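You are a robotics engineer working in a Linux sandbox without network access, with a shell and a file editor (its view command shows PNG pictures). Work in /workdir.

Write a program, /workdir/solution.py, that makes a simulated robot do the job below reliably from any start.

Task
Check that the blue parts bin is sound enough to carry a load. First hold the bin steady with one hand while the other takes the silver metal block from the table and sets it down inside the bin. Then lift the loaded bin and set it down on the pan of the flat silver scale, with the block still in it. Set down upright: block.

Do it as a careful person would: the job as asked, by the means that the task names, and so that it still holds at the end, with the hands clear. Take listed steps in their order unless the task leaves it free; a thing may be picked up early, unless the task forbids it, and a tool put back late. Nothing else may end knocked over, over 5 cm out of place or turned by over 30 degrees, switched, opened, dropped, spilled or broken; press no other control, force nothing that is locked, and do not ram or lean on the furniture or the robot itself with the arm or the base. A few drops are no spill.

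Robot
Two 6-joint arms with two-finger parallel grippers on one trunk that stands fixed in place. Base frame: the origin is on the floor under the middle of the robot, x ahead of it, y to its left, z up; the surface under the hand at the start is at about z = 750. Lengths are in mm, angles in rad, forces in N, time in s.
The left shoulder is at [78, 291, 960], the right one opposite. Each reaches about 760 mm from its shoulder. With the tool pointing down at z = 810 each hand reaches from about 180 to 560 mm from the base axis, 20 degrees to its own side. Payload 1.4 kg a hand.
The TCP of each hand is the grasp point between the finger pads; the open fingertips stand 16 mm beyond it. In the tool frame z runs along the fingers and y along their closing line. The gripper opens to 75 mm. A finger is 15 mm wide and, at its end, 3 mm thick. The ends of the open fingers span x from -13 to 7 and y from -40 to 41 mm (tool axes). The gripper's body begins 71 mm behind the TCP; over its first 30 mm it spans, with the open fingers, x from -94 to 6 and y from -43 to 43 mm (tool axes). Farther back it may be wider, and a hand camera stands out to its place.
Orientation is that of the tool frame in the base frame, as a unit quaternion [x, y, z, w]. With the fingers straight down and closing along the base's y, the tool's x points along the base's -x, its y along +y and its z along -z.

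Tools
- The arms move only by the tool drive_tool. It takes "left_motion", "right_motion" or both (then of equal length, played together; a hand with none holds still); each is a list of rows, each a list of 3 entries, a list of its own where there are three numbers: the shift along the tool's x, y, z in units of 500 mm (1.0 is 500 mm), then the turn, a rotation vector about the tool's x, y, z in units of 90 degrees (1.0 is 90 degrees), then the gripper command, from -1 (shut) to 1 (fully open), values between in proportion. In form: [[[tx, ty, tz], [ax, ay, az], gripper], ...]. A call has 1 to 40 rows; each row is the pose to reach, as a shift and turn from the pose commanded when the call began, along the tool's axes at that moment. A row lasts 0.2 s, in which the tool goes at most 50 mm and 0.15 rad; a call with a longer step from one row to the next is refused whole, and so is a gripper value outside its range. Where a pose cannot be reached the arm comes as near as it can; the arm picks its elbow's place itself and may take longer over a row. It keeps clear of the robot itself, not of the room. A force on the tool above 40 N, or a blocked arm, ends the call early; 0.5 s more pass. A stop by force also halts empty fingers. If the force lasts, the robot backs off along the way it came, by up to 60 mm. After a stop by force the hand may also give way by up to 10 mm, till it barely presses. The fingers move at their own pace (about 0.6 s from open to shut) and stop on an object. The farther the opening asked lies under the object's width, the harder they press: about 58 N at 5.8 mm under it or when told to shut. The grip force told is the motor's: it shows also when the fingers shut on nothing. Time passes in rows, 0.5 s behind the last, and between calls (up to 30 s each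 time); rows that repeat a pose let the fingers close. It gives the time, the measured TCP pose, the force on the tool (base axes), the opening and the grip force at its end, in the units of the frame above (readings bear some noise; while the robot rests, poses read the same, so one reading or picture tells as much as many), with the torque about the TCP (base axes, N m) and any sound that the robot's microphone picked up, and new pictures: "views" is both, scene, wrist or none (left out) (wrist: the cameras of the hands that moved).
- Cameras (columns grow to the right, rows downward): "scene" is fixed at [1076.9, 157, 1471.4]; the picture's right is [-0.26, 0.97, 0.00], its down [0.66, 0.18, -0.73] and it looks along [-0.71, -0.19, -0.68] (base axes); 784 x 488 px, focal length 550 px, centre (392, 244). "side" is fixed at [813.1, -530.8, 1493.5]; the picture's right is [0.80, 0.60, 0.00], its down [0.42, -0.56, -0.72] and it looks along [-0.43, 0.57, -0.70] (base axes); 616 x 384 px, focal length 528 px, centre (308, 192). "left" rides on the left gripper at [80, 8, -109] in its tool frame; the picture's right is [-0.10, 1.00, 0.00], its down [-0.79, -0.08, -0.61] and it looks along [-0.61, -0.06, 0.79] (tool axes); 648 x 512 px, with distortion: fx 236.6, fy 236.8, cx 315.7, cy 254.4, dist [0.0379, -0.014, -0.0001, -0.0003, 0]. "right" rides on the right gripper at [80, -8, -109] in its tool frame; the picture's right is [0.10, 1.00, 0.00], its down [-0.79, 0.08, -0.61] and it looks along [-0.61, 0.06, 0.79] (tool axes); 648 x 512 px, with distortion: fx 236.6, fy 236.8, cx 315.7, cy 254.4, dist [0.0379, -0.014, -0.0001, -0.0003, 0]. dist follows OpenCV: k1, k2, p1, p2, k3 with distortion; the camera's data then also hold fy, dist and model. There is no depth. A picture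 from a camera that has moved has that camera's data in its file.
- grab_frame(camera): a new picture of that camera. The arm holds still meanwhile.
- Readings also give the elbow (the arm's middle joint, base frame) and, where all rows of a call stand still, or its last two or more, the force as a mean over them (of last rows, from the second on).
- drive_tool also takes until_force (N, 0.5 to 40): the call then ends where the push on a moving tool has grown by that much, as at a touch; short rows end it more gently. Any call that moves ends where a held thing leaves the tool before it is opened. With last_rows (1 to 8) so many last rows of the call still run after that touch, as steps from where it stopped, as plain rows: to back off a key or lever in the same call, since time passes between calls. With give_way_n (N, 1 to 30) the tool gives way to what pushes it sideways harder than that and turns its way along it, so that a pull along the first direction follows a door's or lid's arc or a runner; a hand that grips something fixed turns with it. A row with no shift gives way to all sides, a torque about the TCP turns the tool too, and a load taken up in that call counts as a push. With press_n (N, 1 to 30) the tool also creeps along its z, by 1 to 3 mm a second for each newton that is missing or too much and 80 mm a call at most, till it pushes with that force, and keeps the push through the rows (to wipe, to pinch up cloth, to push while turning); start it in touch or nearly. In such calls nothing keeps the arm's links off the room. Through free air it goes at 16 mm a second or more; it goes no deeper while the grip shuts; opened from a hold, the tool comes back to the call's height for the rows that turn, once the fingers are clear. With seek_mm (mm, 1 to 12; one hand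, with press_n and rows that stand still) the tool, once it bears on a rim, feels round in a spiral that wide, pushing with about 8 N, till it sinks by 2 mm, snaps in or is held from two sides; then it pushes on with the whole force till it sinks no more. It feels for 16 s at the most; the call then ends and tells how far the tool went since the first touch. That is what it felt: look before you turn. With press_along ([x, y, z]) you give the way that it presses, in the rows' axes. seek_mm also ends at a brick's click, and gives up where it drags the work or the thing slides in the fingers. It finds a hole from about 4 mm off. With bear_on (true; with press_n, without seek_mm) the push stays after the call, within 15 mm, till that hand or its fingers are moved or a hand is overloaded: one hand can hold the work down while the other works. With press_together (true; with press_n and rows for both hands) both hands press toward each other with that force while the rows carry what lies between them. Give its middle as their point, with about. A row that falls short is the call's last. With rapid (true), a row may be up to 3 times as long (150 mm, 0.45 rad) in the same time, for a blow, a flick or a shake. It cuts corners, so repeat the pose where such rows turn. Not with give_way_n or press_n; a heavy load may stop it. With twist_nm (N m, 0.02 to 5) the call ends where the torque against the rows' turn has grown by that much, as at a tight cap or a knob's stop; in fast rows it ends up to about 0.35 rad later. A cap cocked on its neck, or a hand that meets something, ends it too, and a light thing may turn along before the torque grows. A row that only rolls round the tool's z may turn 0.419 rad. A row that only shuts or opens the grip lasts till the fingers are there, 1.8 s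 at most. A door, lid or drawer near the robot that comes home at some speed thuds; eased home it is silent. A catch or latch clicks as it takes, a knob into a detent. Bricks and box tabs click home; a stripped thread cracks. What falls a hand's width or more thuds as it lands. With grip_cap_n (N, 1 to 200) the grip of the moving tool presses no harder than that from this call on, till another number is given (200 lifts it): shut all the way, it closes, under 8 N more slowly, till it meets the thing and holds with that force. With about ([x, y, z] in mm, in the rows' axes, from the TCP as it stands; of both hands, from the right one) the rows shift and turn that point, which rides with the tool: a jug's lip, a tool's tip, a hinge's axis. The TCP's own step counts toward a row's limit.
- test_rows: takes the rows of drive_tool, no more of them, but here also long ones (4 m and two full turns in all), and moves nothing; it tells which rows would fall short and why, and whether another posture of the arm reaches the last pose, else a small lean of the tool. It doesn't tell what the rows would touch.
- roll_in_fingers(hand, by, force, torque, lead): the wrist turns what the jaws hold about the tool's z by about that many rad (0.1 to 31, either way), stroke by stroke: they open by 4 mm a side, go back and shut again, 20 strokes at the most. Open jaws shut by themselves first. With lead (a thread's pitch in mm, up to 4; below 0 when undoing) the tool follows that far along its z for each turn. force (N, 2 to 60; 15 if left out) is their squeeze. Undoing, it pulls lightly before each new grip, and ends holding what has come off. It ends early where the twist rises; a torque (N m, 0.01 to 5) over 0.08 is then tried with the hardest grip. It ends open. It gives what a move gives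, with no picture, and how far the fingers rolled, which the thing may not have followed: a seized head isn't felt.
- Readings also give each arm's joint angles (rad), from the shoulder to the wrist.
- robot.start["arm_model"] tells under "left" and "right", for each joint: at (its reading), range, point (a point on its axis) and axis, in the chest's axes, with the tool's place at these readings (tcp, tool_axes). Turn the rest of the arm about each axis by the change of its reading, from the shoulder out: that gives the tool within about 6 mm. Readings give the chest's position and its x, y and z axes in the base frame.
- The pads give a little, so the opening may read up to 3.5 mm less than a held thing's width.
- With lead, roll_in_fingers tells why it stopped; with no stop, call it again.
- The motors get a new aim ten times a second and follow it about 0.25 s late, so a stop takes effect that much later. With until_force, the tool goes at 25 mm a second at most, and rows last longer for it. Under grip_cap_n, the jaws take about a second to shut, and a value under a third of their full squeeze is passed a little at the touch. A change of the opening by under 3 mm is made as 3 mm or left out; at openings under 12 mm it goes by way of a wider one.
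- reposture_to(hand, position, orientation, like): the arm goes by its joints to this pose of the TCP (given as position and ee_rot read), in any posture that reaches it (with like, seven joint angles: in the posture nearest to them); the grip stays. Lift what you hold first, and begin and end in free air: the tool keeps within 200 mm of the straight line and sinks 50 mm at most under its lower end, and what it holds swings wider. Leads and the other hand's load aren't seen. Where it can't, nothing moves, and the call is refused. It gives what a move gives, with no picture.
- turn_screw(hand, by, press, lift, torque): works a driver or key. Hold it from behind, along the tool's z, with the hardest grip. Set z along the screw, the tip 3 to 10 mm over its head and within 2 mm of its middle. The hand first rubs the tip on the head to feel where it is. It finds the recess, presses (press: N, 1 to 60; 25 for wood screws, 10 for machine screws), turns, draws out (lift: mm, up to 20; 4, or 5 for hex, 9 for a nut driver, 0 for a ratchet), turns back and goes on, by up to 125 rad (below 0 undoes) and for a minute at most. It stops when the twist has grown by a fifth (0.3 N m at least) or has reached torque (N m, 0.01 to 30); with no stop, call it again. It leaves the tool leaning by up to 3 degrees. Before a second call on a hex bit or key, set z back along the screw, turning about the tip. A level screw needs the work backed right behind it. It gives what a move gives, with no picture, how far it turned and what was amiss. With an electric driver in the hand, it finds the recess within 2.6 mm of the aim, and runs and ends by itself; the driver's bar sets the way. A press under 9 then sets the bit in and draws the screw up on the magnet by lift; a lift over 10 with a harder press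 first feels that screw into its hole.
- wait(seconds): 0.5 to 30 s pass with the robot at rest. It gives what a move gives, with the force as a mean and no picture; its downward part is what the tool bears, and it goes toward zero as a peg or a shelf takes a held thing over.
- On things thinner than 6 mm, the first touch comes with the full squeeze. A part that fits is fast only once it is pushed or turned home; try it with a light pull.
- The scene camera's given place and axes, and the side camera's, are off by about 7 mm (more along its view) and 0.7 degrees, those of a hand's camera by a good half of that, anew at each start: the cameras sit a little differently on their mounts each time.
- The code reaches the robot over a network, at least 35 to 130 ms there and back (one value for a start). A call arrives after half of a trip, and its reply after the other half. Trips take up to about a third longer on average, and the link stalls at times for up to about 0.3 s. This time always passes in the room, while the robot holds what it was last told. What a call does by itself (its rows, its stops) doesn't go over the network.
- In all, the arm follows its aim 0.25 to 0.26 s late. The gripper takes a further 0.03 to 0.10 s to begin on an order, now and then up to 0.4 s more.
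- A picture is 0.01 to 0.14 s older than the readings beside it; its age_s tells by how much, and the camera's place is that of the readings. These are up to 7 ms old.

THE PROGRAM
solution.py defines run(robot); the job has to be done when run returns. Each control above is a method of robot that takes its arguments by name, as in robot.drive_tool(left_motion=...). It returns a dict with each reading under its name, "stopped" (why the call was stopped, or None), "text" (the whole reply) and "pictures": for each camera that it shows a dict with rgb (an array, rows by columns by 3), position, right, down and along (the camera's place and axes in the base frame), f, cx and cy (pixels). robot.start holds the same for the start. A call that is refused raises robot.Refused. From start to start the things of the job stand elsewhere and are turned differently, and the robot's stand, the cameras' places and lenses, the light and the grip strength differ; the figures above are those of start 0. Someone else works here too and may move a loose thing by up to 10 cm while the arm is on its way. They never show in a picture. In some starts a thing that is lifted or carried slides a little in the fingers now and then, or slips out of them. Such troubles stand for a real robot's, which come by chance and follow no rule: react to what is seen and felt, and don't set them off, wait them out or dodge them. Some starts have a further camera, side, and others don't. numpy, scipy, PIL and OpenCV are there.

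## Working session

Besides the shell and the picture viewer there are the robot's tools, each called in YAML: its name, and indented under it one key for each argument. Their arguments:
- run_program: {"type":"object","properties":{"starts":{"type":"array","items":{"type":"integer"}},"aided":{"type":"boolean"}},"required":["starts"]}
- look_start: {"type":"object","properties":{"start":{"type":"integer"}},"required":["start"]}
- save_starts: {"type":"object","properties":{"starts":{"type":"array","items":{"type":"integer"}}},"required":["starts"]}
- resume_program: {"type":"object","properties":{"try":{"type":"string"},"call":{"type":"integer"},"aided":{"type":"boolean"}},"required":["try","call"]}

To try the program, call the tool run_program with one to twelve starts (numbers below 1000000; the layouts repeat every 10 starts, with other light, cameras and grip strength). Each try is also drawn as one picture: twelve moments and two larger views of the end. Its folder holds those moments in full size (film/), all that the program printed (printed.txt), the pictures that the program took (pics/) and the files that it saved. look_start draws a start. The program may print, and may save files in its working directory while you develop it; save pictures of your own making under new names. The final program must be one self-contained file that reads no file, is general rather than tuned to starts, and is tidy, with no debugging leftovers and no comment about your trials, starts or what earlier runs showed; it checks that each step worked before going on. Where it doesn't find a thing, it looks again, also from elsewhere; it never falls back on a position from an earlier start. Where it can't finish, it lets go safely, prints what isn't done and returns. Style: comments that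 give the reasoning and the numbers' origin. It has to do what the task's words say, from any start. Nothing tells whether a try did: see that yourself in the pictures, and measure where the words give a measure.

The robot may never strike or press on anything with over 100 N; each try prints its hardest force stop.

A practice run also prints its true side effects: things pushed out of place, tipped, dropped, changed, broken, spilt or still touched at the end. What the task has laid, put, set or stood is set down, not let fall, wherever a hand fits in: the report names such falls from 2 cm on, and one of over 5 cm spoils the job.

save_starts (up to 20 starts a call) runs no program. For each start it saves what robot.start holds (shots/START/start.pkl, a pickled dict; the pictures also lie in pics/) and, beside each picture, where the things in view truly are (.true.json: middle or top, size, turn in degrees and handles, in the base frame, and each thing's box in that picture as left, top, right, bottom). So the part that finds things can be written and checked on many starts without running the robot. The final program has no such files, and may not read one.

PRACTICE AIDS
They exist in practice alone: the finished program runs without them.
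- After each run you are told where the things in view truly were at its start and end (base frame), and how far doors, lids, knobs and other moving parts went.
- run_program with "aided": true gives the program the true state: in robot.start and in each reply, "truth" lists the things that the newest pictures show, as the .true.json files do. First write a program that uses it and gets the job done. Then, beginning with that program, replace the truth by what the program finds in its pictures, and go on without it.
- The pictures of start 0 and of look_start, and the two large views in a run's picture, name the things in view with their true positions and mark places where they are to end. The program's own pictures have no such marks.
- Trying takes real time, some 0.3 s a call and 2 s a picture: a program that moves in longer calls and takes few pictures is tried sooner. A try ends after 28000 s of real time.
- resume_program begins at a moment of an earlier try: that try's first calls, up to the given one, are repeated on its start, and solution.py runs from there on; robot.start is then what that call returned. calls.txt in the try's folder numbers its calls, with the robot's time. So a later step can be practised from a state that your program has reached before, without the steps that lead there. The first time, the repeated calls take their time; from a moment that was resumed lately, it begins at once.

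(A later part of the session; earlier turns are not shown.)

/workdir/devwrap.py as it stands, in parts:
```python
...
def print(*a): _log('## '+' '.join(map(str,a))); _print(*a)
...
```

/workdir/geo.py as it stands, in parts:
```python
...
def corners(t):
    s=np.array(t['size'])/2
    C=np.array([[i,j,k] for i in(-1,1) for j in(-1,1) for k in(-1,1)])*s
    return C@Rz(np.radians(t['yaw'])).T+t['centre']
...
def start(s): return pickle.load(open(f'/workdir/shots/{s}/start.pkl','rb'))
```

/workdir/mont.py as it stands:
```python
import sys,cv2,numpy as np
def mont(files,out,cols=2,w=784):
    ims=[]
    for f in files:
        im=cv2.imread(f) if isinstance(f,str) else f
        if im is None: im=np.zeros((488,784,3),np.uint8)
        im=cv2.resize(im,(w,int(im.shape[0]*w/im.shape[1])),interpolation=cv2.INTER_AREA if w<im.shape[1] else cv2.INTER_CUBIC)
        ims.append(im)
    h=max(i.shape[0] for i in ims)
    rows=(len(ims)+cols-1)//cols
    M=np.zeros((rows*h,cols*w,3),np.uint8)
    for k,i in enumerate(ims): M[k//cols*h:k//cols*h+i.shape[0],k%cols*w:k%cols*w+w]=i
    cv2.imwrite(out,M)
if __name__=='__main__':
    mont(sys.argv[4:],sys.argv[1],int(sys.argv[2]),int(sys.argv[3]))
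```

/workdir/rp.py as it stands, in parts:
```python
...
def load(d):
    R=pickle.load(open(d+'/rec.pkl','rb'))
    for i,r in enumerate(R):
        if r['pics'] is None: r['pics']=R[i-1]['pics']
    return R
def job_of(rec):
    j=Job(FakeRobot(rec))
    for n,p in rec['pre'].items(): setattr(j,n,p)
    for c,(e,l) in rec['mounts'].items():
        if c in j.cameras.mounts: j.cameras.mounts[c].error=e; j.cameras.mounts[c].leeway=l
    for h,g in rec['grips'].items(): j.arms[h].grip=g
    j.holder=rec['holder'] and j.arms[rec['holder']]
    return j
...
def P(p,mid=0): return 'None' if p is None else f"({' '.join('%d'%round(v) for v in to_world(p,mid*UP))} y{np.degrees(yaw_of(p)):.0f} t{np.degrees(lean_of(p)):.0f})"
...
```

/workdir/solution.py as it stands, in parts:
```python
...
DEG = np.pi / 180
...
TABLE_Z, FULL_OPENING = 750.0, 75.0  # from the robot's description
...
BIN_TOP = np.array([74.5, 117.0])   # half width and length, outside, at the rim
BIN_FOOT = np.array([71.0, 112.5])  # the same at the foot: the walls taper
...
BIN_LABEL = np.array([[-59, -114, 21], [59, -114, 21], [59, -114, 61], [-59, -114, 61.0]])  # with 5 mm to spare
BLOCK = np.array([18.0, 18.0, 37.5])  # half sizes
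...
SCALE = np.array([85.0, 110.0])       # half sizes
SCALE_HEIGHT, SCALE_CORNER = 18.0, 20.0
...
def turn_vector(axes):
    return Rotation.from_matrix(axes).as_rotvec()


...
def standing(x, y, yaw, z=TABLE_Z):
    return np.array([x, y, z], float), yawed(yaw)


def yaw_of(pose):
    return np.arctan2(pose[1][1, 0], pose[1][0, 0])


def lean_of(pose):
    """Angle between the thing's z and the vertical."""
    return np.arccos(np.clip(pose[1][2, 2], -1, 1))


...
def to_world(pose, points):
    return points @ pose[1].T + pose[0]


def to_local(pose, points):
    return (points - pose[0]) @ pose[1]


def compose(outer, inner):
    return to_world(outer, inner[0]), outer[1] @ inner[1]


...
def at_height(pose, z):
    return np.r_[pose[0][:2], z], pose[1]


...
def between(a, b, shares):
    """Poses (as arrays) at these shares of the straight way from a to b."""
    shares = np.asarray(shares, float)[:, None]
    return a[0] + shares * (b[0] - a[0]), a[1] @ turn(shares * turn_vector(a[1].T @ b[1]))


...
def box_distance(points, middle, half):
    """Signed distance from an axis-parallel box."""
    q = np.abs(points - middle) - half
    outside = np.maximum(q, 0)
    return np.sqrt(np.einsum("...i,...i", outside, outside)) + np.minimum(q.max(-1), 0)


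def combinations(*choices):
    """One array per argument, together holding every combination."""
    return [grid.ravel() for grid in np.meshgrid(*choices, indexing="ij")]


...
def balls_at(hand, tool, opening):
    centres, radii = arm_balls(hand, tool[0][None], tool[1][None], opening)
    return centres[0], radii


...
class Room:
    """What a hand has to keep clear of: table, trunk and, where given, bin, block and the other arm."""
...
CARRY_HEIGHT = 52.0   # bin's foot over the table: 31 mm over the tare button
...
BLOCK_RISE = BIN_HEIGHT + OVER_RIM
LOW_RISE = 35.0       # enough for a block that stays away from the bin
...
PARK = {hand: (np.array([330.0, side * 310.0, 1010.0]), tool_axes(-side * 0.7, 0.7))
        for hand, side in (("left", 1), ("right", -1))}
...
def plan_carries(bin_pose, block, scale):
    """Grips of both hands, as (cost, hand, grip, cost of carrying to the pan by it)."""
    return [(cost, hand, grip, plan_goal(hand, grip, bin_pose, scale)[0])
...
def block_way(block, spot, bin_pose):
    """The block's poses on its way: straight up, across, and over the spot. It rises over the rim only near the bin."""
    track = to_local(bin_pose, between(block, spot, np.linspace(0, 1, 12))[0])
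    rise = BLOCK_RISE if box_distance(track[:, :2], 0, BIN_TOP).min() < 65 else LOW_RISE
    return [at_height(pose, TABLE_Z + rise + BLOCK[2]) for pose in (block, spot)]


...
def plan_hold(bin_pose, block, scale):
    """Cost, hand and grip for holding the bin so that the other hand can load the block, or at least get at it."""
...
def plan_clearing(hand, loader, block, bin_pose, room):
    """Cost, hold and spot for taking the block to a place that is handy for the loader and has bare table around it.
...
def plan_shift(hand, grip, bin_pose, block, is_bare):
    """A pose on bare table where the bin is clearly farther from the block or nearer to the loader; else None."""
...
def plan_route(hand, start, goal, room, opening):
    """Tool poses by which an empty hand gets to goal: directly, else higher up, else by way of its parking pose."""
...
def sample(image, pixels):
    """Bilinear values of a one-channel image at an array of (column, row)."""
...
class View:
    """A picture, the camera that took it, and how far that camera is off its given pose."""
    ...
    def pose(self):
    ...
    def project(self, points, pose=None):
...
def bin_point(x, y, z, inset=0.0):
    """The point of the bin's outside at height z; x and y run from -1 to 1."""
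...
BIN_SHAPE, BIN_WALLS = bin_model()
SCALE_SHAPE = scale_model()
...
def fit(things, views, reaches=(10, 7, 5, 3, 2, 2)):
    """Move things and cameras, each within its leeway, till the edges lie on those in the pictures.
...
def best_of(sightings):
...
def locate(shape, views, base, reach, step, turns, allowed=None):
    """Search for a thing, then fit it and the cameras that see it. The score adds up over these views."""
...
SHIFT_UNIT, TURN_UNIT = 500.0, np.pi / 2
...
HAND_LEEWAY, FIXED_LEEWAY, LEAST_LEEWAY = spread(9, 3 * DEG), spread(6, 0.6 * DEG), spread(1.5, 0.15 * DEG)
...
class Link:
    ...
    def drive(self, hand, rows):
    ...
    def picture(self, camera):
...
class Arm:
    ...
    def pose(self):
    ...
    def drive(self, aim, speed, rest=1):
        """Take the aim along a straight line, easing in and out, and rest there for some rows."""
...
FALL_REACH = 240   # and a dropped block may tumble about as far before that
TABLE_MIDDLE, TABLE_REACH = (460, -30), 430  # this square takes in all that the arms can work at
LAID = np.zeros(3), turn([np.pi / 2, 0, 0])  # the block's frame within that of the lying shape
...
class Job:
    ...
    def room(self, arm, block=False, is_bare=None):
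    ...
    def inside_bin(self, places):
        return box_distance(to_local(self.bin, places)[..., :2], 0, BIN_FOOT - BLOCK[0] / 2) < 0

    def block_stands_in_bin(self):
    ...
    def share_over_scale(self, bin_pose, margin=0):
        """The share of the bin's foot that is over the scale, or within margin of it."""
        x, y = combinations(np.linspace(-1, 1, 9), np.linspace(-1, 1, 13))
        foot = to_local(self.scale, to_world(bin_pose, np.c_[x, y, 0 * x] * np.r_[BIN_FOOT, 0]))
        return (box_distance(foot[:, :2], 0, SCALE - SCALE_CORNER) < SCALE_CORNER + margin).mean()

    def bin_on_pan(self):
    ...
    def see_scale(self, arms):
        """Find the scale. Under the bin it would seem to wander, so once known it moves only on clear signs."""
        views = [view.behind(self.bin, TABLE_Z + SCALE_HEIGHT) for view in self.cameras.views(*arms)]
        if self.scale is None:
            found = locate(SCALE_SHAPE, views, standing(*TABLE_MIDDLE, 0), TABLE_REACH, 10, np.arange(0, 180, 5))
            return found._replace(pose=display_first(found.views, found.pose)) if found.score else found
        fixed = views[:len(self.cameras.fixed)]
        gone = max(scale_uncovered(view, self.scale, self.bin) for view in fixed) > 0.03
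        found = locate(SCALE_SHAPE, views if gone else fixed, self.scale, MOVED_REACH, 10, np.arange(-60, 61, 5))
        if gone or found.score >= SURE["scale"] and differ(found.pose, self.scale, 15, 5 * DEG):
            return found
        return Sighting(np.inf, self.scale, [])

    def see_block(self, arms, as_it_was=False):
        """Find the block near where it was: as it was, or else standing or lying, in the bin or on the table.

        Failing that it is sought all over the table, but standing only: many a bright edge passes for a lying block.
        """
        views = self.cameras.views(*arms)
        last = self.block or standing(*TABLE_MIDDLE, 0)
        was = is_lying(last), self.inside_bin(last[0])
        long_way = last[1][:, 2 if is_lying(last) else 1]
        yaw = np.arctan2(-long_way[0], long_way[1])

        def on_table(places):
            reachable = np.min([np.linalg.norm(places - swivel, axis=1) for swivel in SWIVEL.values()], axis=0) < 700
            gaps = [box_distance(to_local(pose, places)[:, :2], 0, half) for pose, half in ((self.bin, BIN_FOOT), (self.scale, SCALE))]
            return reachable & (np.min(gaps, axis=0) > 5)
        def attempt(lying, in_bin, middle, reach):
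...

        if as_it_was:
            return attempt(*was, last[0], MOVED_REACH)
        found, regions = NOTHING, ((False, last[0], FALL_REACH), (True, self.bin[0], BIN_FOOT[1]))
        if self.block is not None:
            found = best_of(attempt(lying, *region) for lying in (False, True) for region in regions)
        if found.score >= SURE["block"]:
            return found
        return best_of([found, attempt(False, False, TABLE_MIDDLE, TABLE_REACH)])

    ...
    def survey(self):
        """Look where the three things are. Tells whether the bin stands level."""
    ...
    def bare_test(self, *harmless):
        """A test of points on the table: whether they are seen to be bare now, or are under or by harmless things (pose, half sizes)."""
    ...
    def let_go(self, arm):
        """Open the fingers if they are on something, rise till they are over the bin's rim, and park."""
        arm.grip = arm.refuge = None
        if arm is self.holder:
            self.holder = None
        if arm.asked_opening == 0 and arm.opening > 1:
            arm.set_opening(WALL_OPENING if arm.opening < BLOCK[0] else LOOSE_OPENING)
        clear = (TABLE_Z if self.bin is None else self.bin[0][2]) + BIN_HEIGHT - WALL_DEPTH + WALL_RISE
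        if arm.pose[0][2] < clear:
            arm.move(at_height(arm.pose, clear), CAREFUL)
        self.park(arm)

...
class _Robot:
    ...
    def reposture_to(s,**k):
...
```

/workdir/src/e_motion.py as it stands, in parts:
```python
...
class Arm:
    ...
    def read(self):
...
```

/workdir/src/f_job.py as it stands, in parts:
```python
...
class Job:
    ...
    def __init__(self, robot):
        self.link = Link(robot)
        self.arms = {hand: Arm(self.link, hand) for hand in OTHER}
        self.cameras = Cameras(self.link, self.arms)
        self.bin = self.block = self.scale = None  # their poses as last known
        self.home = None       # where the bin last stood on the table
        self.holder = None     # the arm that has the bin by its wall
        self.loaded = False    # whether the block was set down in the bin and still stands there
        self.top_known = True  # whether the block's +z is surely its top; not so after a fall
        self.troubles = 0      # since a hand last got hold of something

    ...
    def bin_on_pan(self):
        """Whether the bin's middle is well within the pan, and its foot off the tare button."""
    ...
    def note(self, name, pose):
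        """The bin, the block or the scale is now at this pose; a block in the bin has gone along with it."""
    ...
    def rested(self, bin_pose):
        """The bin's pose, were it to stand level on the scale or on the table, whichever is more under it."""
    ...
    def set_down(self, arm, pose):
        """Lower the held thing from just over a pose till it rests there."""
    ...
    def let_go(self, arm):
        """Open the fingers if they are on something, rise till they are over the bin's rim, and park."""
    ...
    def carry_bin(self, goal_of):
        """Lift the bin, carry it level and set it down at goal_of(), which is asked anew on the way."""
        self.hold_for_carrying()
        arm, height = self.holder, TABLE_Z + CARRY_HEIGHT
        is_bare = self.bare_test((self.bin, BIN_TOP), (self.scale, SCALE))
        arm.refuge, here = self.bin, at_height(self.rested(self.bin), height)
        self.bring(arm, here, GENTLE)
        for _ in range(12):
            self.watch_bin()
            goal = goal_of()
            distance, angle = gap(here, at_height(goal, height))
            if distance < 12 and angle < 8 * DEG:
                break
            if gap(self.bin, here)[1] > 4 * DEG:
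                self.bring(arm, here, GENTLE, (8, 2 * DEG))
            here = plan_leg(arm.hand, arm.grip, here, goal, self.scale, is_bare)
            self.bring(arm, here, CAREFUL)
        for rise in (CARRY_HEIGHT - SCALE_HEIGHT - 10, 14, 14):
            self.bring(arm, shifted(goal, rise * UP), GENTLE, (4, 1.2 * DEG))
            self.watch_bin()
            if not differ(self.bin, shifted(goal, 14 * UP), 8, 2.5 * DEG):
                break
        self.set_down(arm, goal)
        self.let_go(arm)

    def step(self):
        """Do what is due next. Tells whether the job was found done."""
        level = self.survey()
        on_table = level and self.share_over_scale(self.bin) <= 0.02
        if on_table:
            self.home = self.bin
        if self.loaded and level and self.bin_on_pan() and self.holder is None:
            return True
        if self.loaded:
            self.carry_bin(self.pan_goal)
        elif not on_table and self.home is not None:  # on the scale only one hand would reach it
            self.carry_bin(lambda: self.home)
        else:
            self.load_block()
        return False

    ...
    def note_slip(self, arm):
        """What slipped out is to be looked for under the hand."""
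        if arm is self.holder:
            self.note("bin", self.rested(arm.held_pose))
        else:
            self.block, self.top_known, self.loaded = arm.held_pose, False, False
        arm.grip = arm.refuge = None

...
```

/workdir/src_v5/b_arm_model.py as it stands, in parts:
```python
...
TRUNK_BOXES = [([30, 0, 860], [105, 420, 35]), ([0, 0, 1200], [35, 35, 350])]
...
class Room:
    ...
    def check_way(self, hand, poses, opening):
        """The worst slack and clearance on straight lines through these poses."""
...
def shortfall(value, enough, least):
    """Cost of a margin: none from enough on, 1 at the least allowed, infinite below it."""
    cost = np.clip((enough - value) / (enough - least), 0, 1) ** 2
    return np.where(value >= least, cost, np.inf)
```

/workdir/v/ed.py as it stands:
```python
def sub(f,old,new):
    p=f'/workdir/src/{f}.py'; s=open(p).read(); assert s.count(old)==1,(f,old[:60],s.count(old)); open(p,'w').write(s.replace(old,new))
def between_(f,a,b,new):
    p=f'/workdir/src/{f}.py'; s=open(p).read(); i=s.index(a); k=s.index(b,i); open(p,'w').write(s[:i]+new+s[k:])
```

```bash
cd /workdir && cat > v/e10.py <<'EOF'
from ed import *
sub('f_job','''        self.top_known = True  # whether''','''        self.bin_fell = False  # whether the bin has slipped and not been set down since
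        self.top_known = True  # whether''')
sub('f_job','''        self.set_down(arm, goal)
        self.let_go(arm)
''','''        self.set_down(arm, goal)
        self.bin_fell = False
        self.let_go(arm)
''')
sub('f_job','if self.loaded and level and self.bin_on_pan() and self.holder is None:','if self.loaded and level and self.bin_on_pan() and self.holder is None and not self.bin_fell:')
sub('f_job','''            self.note("bin", self.rested(arm.held_pose))
''','''            self.note("bin", self.rested(arm.held_pose))
            self.bin_fell = True
''')
EOF
cd v && python3 e10.py && cd .. && awk 'length>120{n++} END{print n}' src/*.py; awk 'length>120{print FILENAME":"FNR": "length}' src/*.py | awk -F: '{c[$1]++} END{for(k in c)print k,c[k]}'; sed -n 33,42p src/c_plan.py; python3 - <<'EOF'
import re,ast,glob
s=''.join(open(f).read() for f in sorted(glob.glob('/workdir/src/*.py')))
t=ast.parse(s)
names=set()
for n in ast.walk(t):
    if isinstance(n,(ast.FunctionDef,ast.ClassDef)): names.add(n.name)
    if isinstance(n,ast.Name) and isinstance(n.ctx,ast.Store): names.add(n.id)
    if isinstance(n,ast.Attribute) and isinstance(n.ctx,ast.Store): names.add(n.attr)
    if isinstance(n,ast.alias): names.add(n.asname or n.name)
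print([n for n in names if len(re.findall(r'\b'+n+r'\b',s))<2])
EOF
```

```text
31
src/e_motion.py 4
src/c_plan.py 7
src/b_arm_model.py 1
src/f_job.py 12
src/d_vision.py 7


def plan_goal(hand, grip, bin_pose, scale):
    """Cost and pose of the best place on the pan for a bin held at grip (tool pose in the bin's frame).

    The bin is longer than the pan, and would cover the tare button in most headings;
    so it is turned, and shifted off the pan's middle as little as the button and the reach allow.
    """
    shifts = np.arange(-42.0, 43.0, 6.0)
    dx, dy, swing = combinations(shifts, shifts, np.arange(-120, 121, 7.5) * DEG)
[]
```

```bash
cd /workdir && awk 'length>120{print FILENAME":"FNR": "$0}' src/*.py
```

```text
src/b_arm_model.py:132:         """Grows with the parts of a leaning hand that come within 70 mm of the table where it is not seen to be bare."""
src/c_plan.py:68:     rim = np.array([bin_point(*np.roll([side, along], k), 0) for k in (0, 1) for side in (-1.1, 1.1) for along in np.linspace(-1, 1, 5)])
src/c_plan.py:71:     slack = posture(hand, places + axes @ grip[0] + 30 * UP, axes @ grip[1])[0]  # the command is higher than the sagging tool
src/c_plan.py:108:     options = [(cost + carry, hand, grip) for cost, hand, grip, carry in plan_carries(bin_pose, block, scale) if np.isfinite(carry)]
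src/c_plan.py:163:             if min(room.check_way(hand, [compose(p, hold) for p in block_way(block, spot, bin_pose)], 2 * BLOCK[0])) > 5:
src/c_plan.py:205:     for roomy in box_distance(to_local(bin_pose, places)[:, :2], 0, BIN_TOP), box_distance(places, *TRUNK_BOXES[0]) - 30:
src/c_plan.py:230:     roomy = [box_distance(to_local(bin_pose, block[0] - share * shifts)[:, :2], 0, BIN_TOP) for share in np.linspace(0, 1, 6)]
src/c_plan.py:274:     routes = [[goal], [high[0], goal], [high[1], goal], [*high, goal], [PARK[hand], goal], [high[0], PARK[hand], high[1], goal]]
src/d_vision.py:88:                 cv2.fillConvexPoly(surely_bin, np.clip(self.project(to_world(bin_pose, BIN_LABEL)), -1e4, 1e4).astype(np.int32), 1)
src/d_vision.py:215:     top, around = (view.project(places[:, None] + points @ axes.transpose(0, 2, 1)) for points in (shape.top, shape.around))
src/d_vision.py:262:     light, chill = (profile[:, 4:] - profile[:, :-4] for profile in (sample(view.light, line), sample(view.chill, line)))
src/d_vision.py:339:         total = total + maximum_filter(excess, (width, width, 3), mode=("nearest", "nearest", "wrap")) + excess / width**2
src/d_vision.py:364:     """Try many errors of a camera, ever closer round the best; gives the best score and where the thing then seems to be.
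src/d_vision.py:393:     # A hand is mostly 2 to 6 degrees off its reading; a match that needs far more is false, as is one that the fit has lost.
src/d_vision.py:462:     """Fit a thing that may be off the ground from each of these poses, the likeliest first; the score is the share of edges found."""
src/e_motion.py:37:             self.reply = self.robot.reposture_to(hand=hand, position=pose[0].tolist(), like=self.reply[hand + "_joint angles"],
src/e_motion.py:107:         self.leeway = np.minimum(self.leeway + HAND_LEEWAY * length / 400, HAND_LEEWAY)  # the error changes with posture
src/e_motion.py:114:             self.link.drive(self.hand, [[(shift / SHIFT_UNIT).tolist(), (turn_vector(axes) / TURN_UNIT).tolist(), fingers]
src/e_motion.py:161:         view = View(camera, self.link.picture(camera), mount.error, mount.leeway, mount.read[0] if camera in self.arms else None)
src/f_job.py:64:         return standing(*bin_pose[0][:2], yaw_of(bin_pose), TABLE_Z + SCALE_HEIGHT * (self.share_over_scale(bin_pose) > 0.4))
src/f_job.py:69:         """Find the resting bin: near where it was, else anywhere. With an end hidden it looks the same both ways round."""
src/f_job.py:74:             found = best_of([found, locate(BIN_SHAPE, views, standing(*TABLE_MIDDLE, 0), TABLE_REACH, 10, np.arange(0, 360, 7.5))])
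src/f_job.py:78:         """Find the bin and, if it is by the scale, its height and lean too: it may stand on the scale or on its edge."""
src/f_job.py:112:             gaps = [box_distance(to_local(pose, places)[:, :2], 0, half) for pose, half in ((self.bin, BIN_FOOT), (self.scale, SCALE))]
src/f_job.py:123:             # A better match is asked of a wide search, and of a block that has toppled or changed places with no fall known.
src/f_job.py:192:         if lean_of(self.bin) > 3.2 * DEG and self.block is not None:  # 18 mm under one corner tip it by 3.9 degrees or more
src/f_job.py:210:         """A test of points on the table: whether they are seen to be bare now, or are under or by harmless things (pose, half sizes)."""
src/f_job.py:228:         """Over the bin, see by its outline where the hand is: on the way there its reading has drifted by up to 18 mm."""
src/f_job.py:397:         """Take a block that is not upright, or can't be loaded from where it is, to a better place; False if no hand can."""
src/f_job.py:491:         way = [at_height(pose, TABLE_Z + CARRY_HEIGHT) for pose in ends] if arm is self.holder else block_way(*ends, self.bin)
src/f_job.py:523:             except Exception as trouble:  # a computation that fails on some picture must not leave things in the air either
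```

```bash
cd /workdir && cat > v/e11.py <<'EOF'
from ed import *
sub('b_arm_model','"""Grows with the parts of a leaning hand that come within 70 mm of the table where it is not seen to be bare."""','"""Grows with the parts of a leaning hand that come within 70 mm of table not seen to be bare."""')
sub('b_arm_model','''    return np.where(value >= least, cost, np.inf)

''','''    return np.where(value >= least, cost, np.inf)
''') if open('/workdir/src/b_arm_model.py').read().endswith('\n\n') else None
sub('c_plan','''    rim = np.array([bin_point(*np.roll([side, along], k), 0) for k in (0, 1) for side in (-1.1, 1.1) for along in np.linspace(-1, 1, 5)])
''','''    rim = np.array([bin_point(*np.roll([side, along], k), 0)
                    for k in (0, 1) for side in (-1.1, 1.1) for along in np.linspace(-1, 1, 5)])
''')
sub('c_plan','''[0]  # the command is higher than the sagging tool
''','''[0]  # the command is above the sagging tool
''')
sub('c_plan','''    options = [(cost + carry, hand, grip) for cost, hand, grip, carry in plan_carries(bin_pose, block, scale) if np.isfinite(carry)]
''','''    options = [(cost + carry, hand, grip) for cost, hand, grip, carry in plan_carries(bin_pose, block, scale)
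               if np.isfinite(carry)]
''')
sub('c_plan','''            if min(room.check_way(hand, [compose(p, hold) for p in block_way(block, spot, bin_pose)], 2 * BLOCK[0])) > 5:
''','''            way = [compose(pose, hold) for pose in block_way(block, spot, bin_pose)]
            if min(room.check_way(hand, way, 2 * BLOCK[0])) > 5:
''')
sub('c_plan','''    for roomy in box_distance(to_local(bin_pose, places)[:, :2], 0, BIN_TOP), box_distance(places, *TRUNK_BOXES[0]) - 30:
''','''    for roomy in plan_distance(bin_pose, places, BIN_TOP), box_distance(places, *TRUNK_BOXES[0]) - 30:
'''.replace('plan_distance','ground_distance'))
sub('c_plan','''    roomy = [box_distance(to_local(bin_pose, block[0] - share * shifts)[:, :2], 0, BIN_TOP) for share in np.linspace(0, 1, 6)]
''','''    roomy = [ground_distance(bin_pose, block[0] - share * shifts, BIN_TOP) for share in np.linspace(0, 1, 6)]
''')
sub('c_plan','''    track = to_local(bin_pose, between(block, spot, np.linspace(0, 1, 12))[0])
    rise = BLOCK_RISE if box_distance(track[:, :2], 0, BIN_TOP).min() < 65 else LOW_RISE
''','''    track = between(block, spot, np.linspace(0, 1, 12))[0]
    rise = BLOCK_RISE if ground_distance(bin_pose, track, BIN_TOP).min() < 65 else LOW_RISE
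''')
sub('a_head','''def combinations(''','''def ground_distance(pose, points, half):
    """Signed distance, as seen from above, from the rectangle with these half sizes that a thing stands on."""
    return box_distance(to_local(pose, points)[..., :2], 0, half)


def combinations(''')
sub('c_plan','''    routes = [[goal], [high[0], goal], [high[1], goal], [*high, goal], [PARK[hand], goal], [high[0], PARK[hand], high[1], goal]]
''','''    routes = [via + [goal] for via in ([], high[:1], high[1:], high, [PARK[hand]], [high[0], PARK[hand], high[1]])]
''')
sub('d_vision','''                cv2.fillConvexPoly(surely_bin, np.clip(self.project(to_world(bin_pose, BIN_LABEL)), -1e4, 1e4).astype(np.int32), 1)
''','''                corners = np.clip(self.project(to_world(bin_pose, BIN_LABEL)), -1e4, 1e4)
                cv2.fillConvexPoly(surely_bin, corners.astype(np.int32), 1)
''')
sub('d_vision','''    top, around = (view.project(places[:, None] + points @ axes.transpose(0, 2, 1)) for points in (shape.top, shape.around))
''','''    top, around = (view.project(places[:, None] + points @ axes.transpose(0, 2, 1))
                   for points in (shape.top, shape.around))
''')
sub('d_vision','''    light, chill = (profile[:, 4:] - profile[:, :-4] for profile in (sample(view.light, line), sample(view.chill, line)))
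''','''    profiles = sample(view.light, line), sample(view.chill, line)
    light, chill = (profile[:, 4:] - profile[:, :-4] for profile in profiles)
''')
sub('d_vision','''        total = total + maximum_filter(excess, (width, width, 3), mode=("nearest", "nearest", "wrap")) + excess / width**2
''','''        nearby = maximum_filter(excess, (width, width, 3), mode=("nearest", "nearest", "wrap"))
        total = total + nearby + excess / width**2
''')
sub('d_vision','"""Try many errors of a camera, ever closer round the best; gives the best score and where the thing then seems to be.','"""Try many errors of a camera, ever closer round the best; gives that score and where the thing then seems to be.')
sub('d_vision','''    # A hand is mostly 2 to 6 degrees off its reading; a match that needs far more is false, as is one that the fit has lost.
''','''    # A hand is mostly 2 to 6 degrees off its reading: a match that needs far more is false, as is one lost in the fit.
''')
sub('d_vision','"""Fit a thing that may be off the ground from each of these poses, the likeliest first; the score is the share of edges found."""','"""Fit a thing that may be off the ground from each guess, the likeliest first; scores the share of edges found."""')
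sub('e_motion','''        try:
            self.reply = self.robot.reposture_to(hand=hand, position=pose[0].tolist(), like=self.reply[hand + "_joint angles"],
                                                 orientation=Rotation.from_matrix(pose[1]).as_quat().tolist())
''','''        quaternion = Rotation.from_matrix(pose[1]).as_quat().tolist()
        try:
            self.reply = self.robot.reposture_to(hand=hand, position=pose[0].tolist(), orientation=quaternion,
                                                 like=self.reply[hand + "_joint angles"])
''')
sub('e_motion','''        self.leeway = np.minimum(self.leeway + HAND_LEEWAY * length / 400, HAND_LEEWAY)  # the error changes with posture
''','''        # The hand's error changes with posture: after 400 mm it is as good as unknown.
        self.leeway = np.minimum(self.leeway + HAND_LEEWAY * length / 400, HAND_LEEWAY)
''')
sub('e_motion','''            self.link.drive(self.hand, [[(shift / SHIFT_UNIT).tolist(), (turn_vector(axes) / TURN_UNIT).tolist(), fingers]
                                        for shift, axes in steps])
''','''            rows = [[(shift / SHIFT_UNIT).tolist(), (turn_vector(axes) / TURN_UNIT).tolist(), fingers]
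                    for shift, axes in steps]
            self.link.drive(self.hand, rows)
''')
sub('e_motion','''        view = View(camera, self.link.picture(camera), mount.error, mount.leeway, mount.read[0] if camera in self.arms else None)
''','''        pivot = mount.read[0] if camera in self.arms else None
        view = View(camera, self.link.picture(camera), mount.error, mount.leeway, pivot)
''')
sub('f_job','''        return standing(*bin_pose[0][:2], yaw_of(bin_pose), TABLE_Z + SCALE_HEIGHT * (self.share_over_scale(bin_pose) > 0.4))
''','''        on_scale = self.share_over_scale(bin_pose) > 0.4
        return standing(*bin_pose[0][:2], yaw_of(bin_pose), TABLE_Z + SCALE_HEIGHT * on_scale)
''')
sub('f_job','"""Find the resting bin: near where it was, else anywhere. With an end hidden it looks the same both ways round."""','"""Find the resting bin, near where it was first: with an end hidden it looks the same both ways round."""')
sub('f_job','''            found = best_of([found, locate(BIN_SHAPE, views, standing(*TABLE_MIDDLE, 0), TABLE_REACH, 10, np.arange(0, 360, 7.5))])
''','''            found = best_of([found, locate(BIN_SHAPE, views, TABLE_MIDDLE, TABLE_REACH, 10, np.arange(0, 360, 7.5))])
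''')
sub('f_job','TABLE_MIDDLE, TABLE_REACH = (460, -30), 430  #','TABLE_MIDDLE, TABLE_REACH = standing(460, -30, 0), 430  #')
sub('f_job','locate(SCALE_SHAPE, views, standing(*TABLE_MIDDLE, 0), TABLE_REACH','locate(SCALE_SHAPE, views, TABLE_MIDDLE, TABLE_REACH')
sub('f_job','last = self.block or standing(*TABLE_MIDDLE, 0)','last = self.block or TABLE_MIDDLE')
sub('f_job','attempt(False, False, TABLE_MIDDLE, TABLE_REACH)','attempt(False, False, TABLE_MIDDLE[0], TABLE_REACH)')
sub('f_job','"""Find the bin and, if it is by the scale, its height and lean too: it may stand on the scale or on its edge."""','"""Find the bin and, by the scale, its height and lean too: it may stand on the plate or on its edge."""')
sub('f_job','''            gaps = [box_distance(to_local(pose, places)[:, :2], 0, half) for pose, half in ((self.bin, BIN_FOOT), (self.scale, SCALE))]
''','''            gaps = ground_distance(self.bin, places, BIN_FOOT), ground_distance(self.scale, places, SCALE)
''')
sub('f_job','''        return box_distance(to_local(self.bin, places)[..., :2], 0, BIN_FOOT - BLOCK[0] / 2) < 0
''','''        return ground_distance(self.bin, places, BIN_FOOT - BLOCK[0] / 2) < 0
''')
sub('f_job','''        foot = to_local(self.scale, to_world(bin_pose, np.c_[x, y, 0 * x] * np.r_[BIN_FOOT, 0]))
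        return (box_distance(foot[:, :2], 0, SCALE - SCALE_CORNER) < SCALE_CORNER + margin).mean()
''','''        foot = to_world(bin_pose, np.c_[x, y, 0 * x] * np.r_[BIN_FOOT, 0])
        return (ground_distance(self.scale, foot, SCALE - SCALE_CORNER) < SCALE_CORNER + margin).mean()
''')
sub('f_job','''            # A better match is asked of a wide search, and of a block that has toppled or changed places with no fall known.
''','''            # A better match is asked of a wide search, and for a change of state with no fall known.
''')
sub('f_job','''        if lean_of(self.bin) > 3.2 * DEG and self.block is not None:  # 18 mm under one corner tip it by 3.9 degrees or more
''','''        if lean_of(self.bin) > 3.2 * DEG and self.block is not None:  # 18 mm under one corner tip it by 3.9 degrees
''')
sub('f_job','''"""A test of points on the table: whether they are seen to be bare now, or are under or by harmless things (pose, half sizes)."""''','''"""A test of points on the table: are they seen to be bare now, or by a harmless thing (pose, half sizes)?"""''')
sub('f_job','"""Over the bin, see by its outline where the hand is: on the way there its reading has drifted by up to 18 mm."""','"""Over the bin, see by its outline where the hand is: the new posture and the load have changed its error."""')
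sub('f_job','''"""Take a block that is not upright, or can't be loaded from where it is, to a better place; False if no hand can."""''','''"""Take a block that is not upright, or can't be loaded from there, to a better place; False if no hand can."""''')
sub('f_job','''        way = [at_height(pose, TABLE_Z + CARRY_HEIGHT) for pose in ends] if arm is self.holder else block_way(*ends, self.bin)
''','''        if arm is self.holder:
            way = [at_height(pose, TABLE_Z + CARRY_HEIGHT) for pose in ends]
        else:
            way = block_way(*ends, self.bin)
''')
sub('f_job','''            except Exception as trouble:  # a computation that fails on some picture must not leave things in the air either
''','''            except Exception as trouble:  # nor must a computation that fails on some picture leave things in the air
''')
EOF
cd v && python3 e11.py && cd .. && awk 'length>120{print FILENAME":"FNR": "$0}' src/*.py; cat build.sh; sh build.sh; grep -n -B1 -A3 '^$' solution.py | grep -c . ; python3 - <<'EOF'
import re
s=open('/workdir/solution.py').read()
print([s[:m.start()].count('\n') for m in re.finditer(r'\n\n\n\n',s)], s.count('\n'))
print(re.findall(r'(?im)^.*\b(?:trial|start \d|run \d|debug|truth|todo)\b.*$',s))
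EOF
```

```text
cd /workdir; cat src/a_head.py src/b_arm_model.py src/c_plan.py src/d_vision.py src/e_motion.py src/f_job.py "$@" > solution.py; python3 -m py_compile solution.py
1114
[] 1782
[]
```

```bash
cd /workdir && export OMP_NUM_THREADS=1 OPENBLAS_NUM_THREADS=1 && cat > t43.py <<'EOF'
from rp import *
for d in ('runs/021_start50','runs/021_start53'):
    R=load(d); r=[r for r in R if r['name']=='see_block'][0]; j=job_of(r); j.block=None; j.bin=None; j.scale=None
    j.look_at=lambda *a:False; j.park=lambda a:None
    print(j.survey(),P(j.bin,62),P(j.block),P(j.scale))
    c,h,g=plan_hold(j.bin,j.block,j.scale); print(c,h)
    print(P(plan_shift(h,g,j.bin,j.block,j.bare_test((j.bin,BIN_TOP-10)))))
    lying=standing(*j.block[0][:2],0.4,TABLE_Z+18); lying=compose(lying,LAID)
    arm=j.arms['right']; room=Room(j.bin,None,balls_at('left',PARK['left'],75),j.bare_test((j.block,BLOCK+5)))
    c,hold,spot=plan_clearing('right','right',lying,j.bin,room); print(c,P(spot))
    print(len(plan_route('right',arm.pose,PARK['right'],j.room(arm,True),75)))
EOF
python3 t43.py; cp solution.py final_a.py
```

```text
True (485 -37 812 y-104 t0) (268 -111 787 y-36 t0) (658 155 750 y-136 t0)
5.239164933522028 left
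None
2.1240624825050545 (330 -210 788 y40 t0)
1
True (416 -70 812 y-160 t0) (228 -281 787 y28 t0) (670 76 750 y-135 t0)
4.9550756352743655 left
None
2.1827436558668944 (330 -360 788 y20 t0)
1
```

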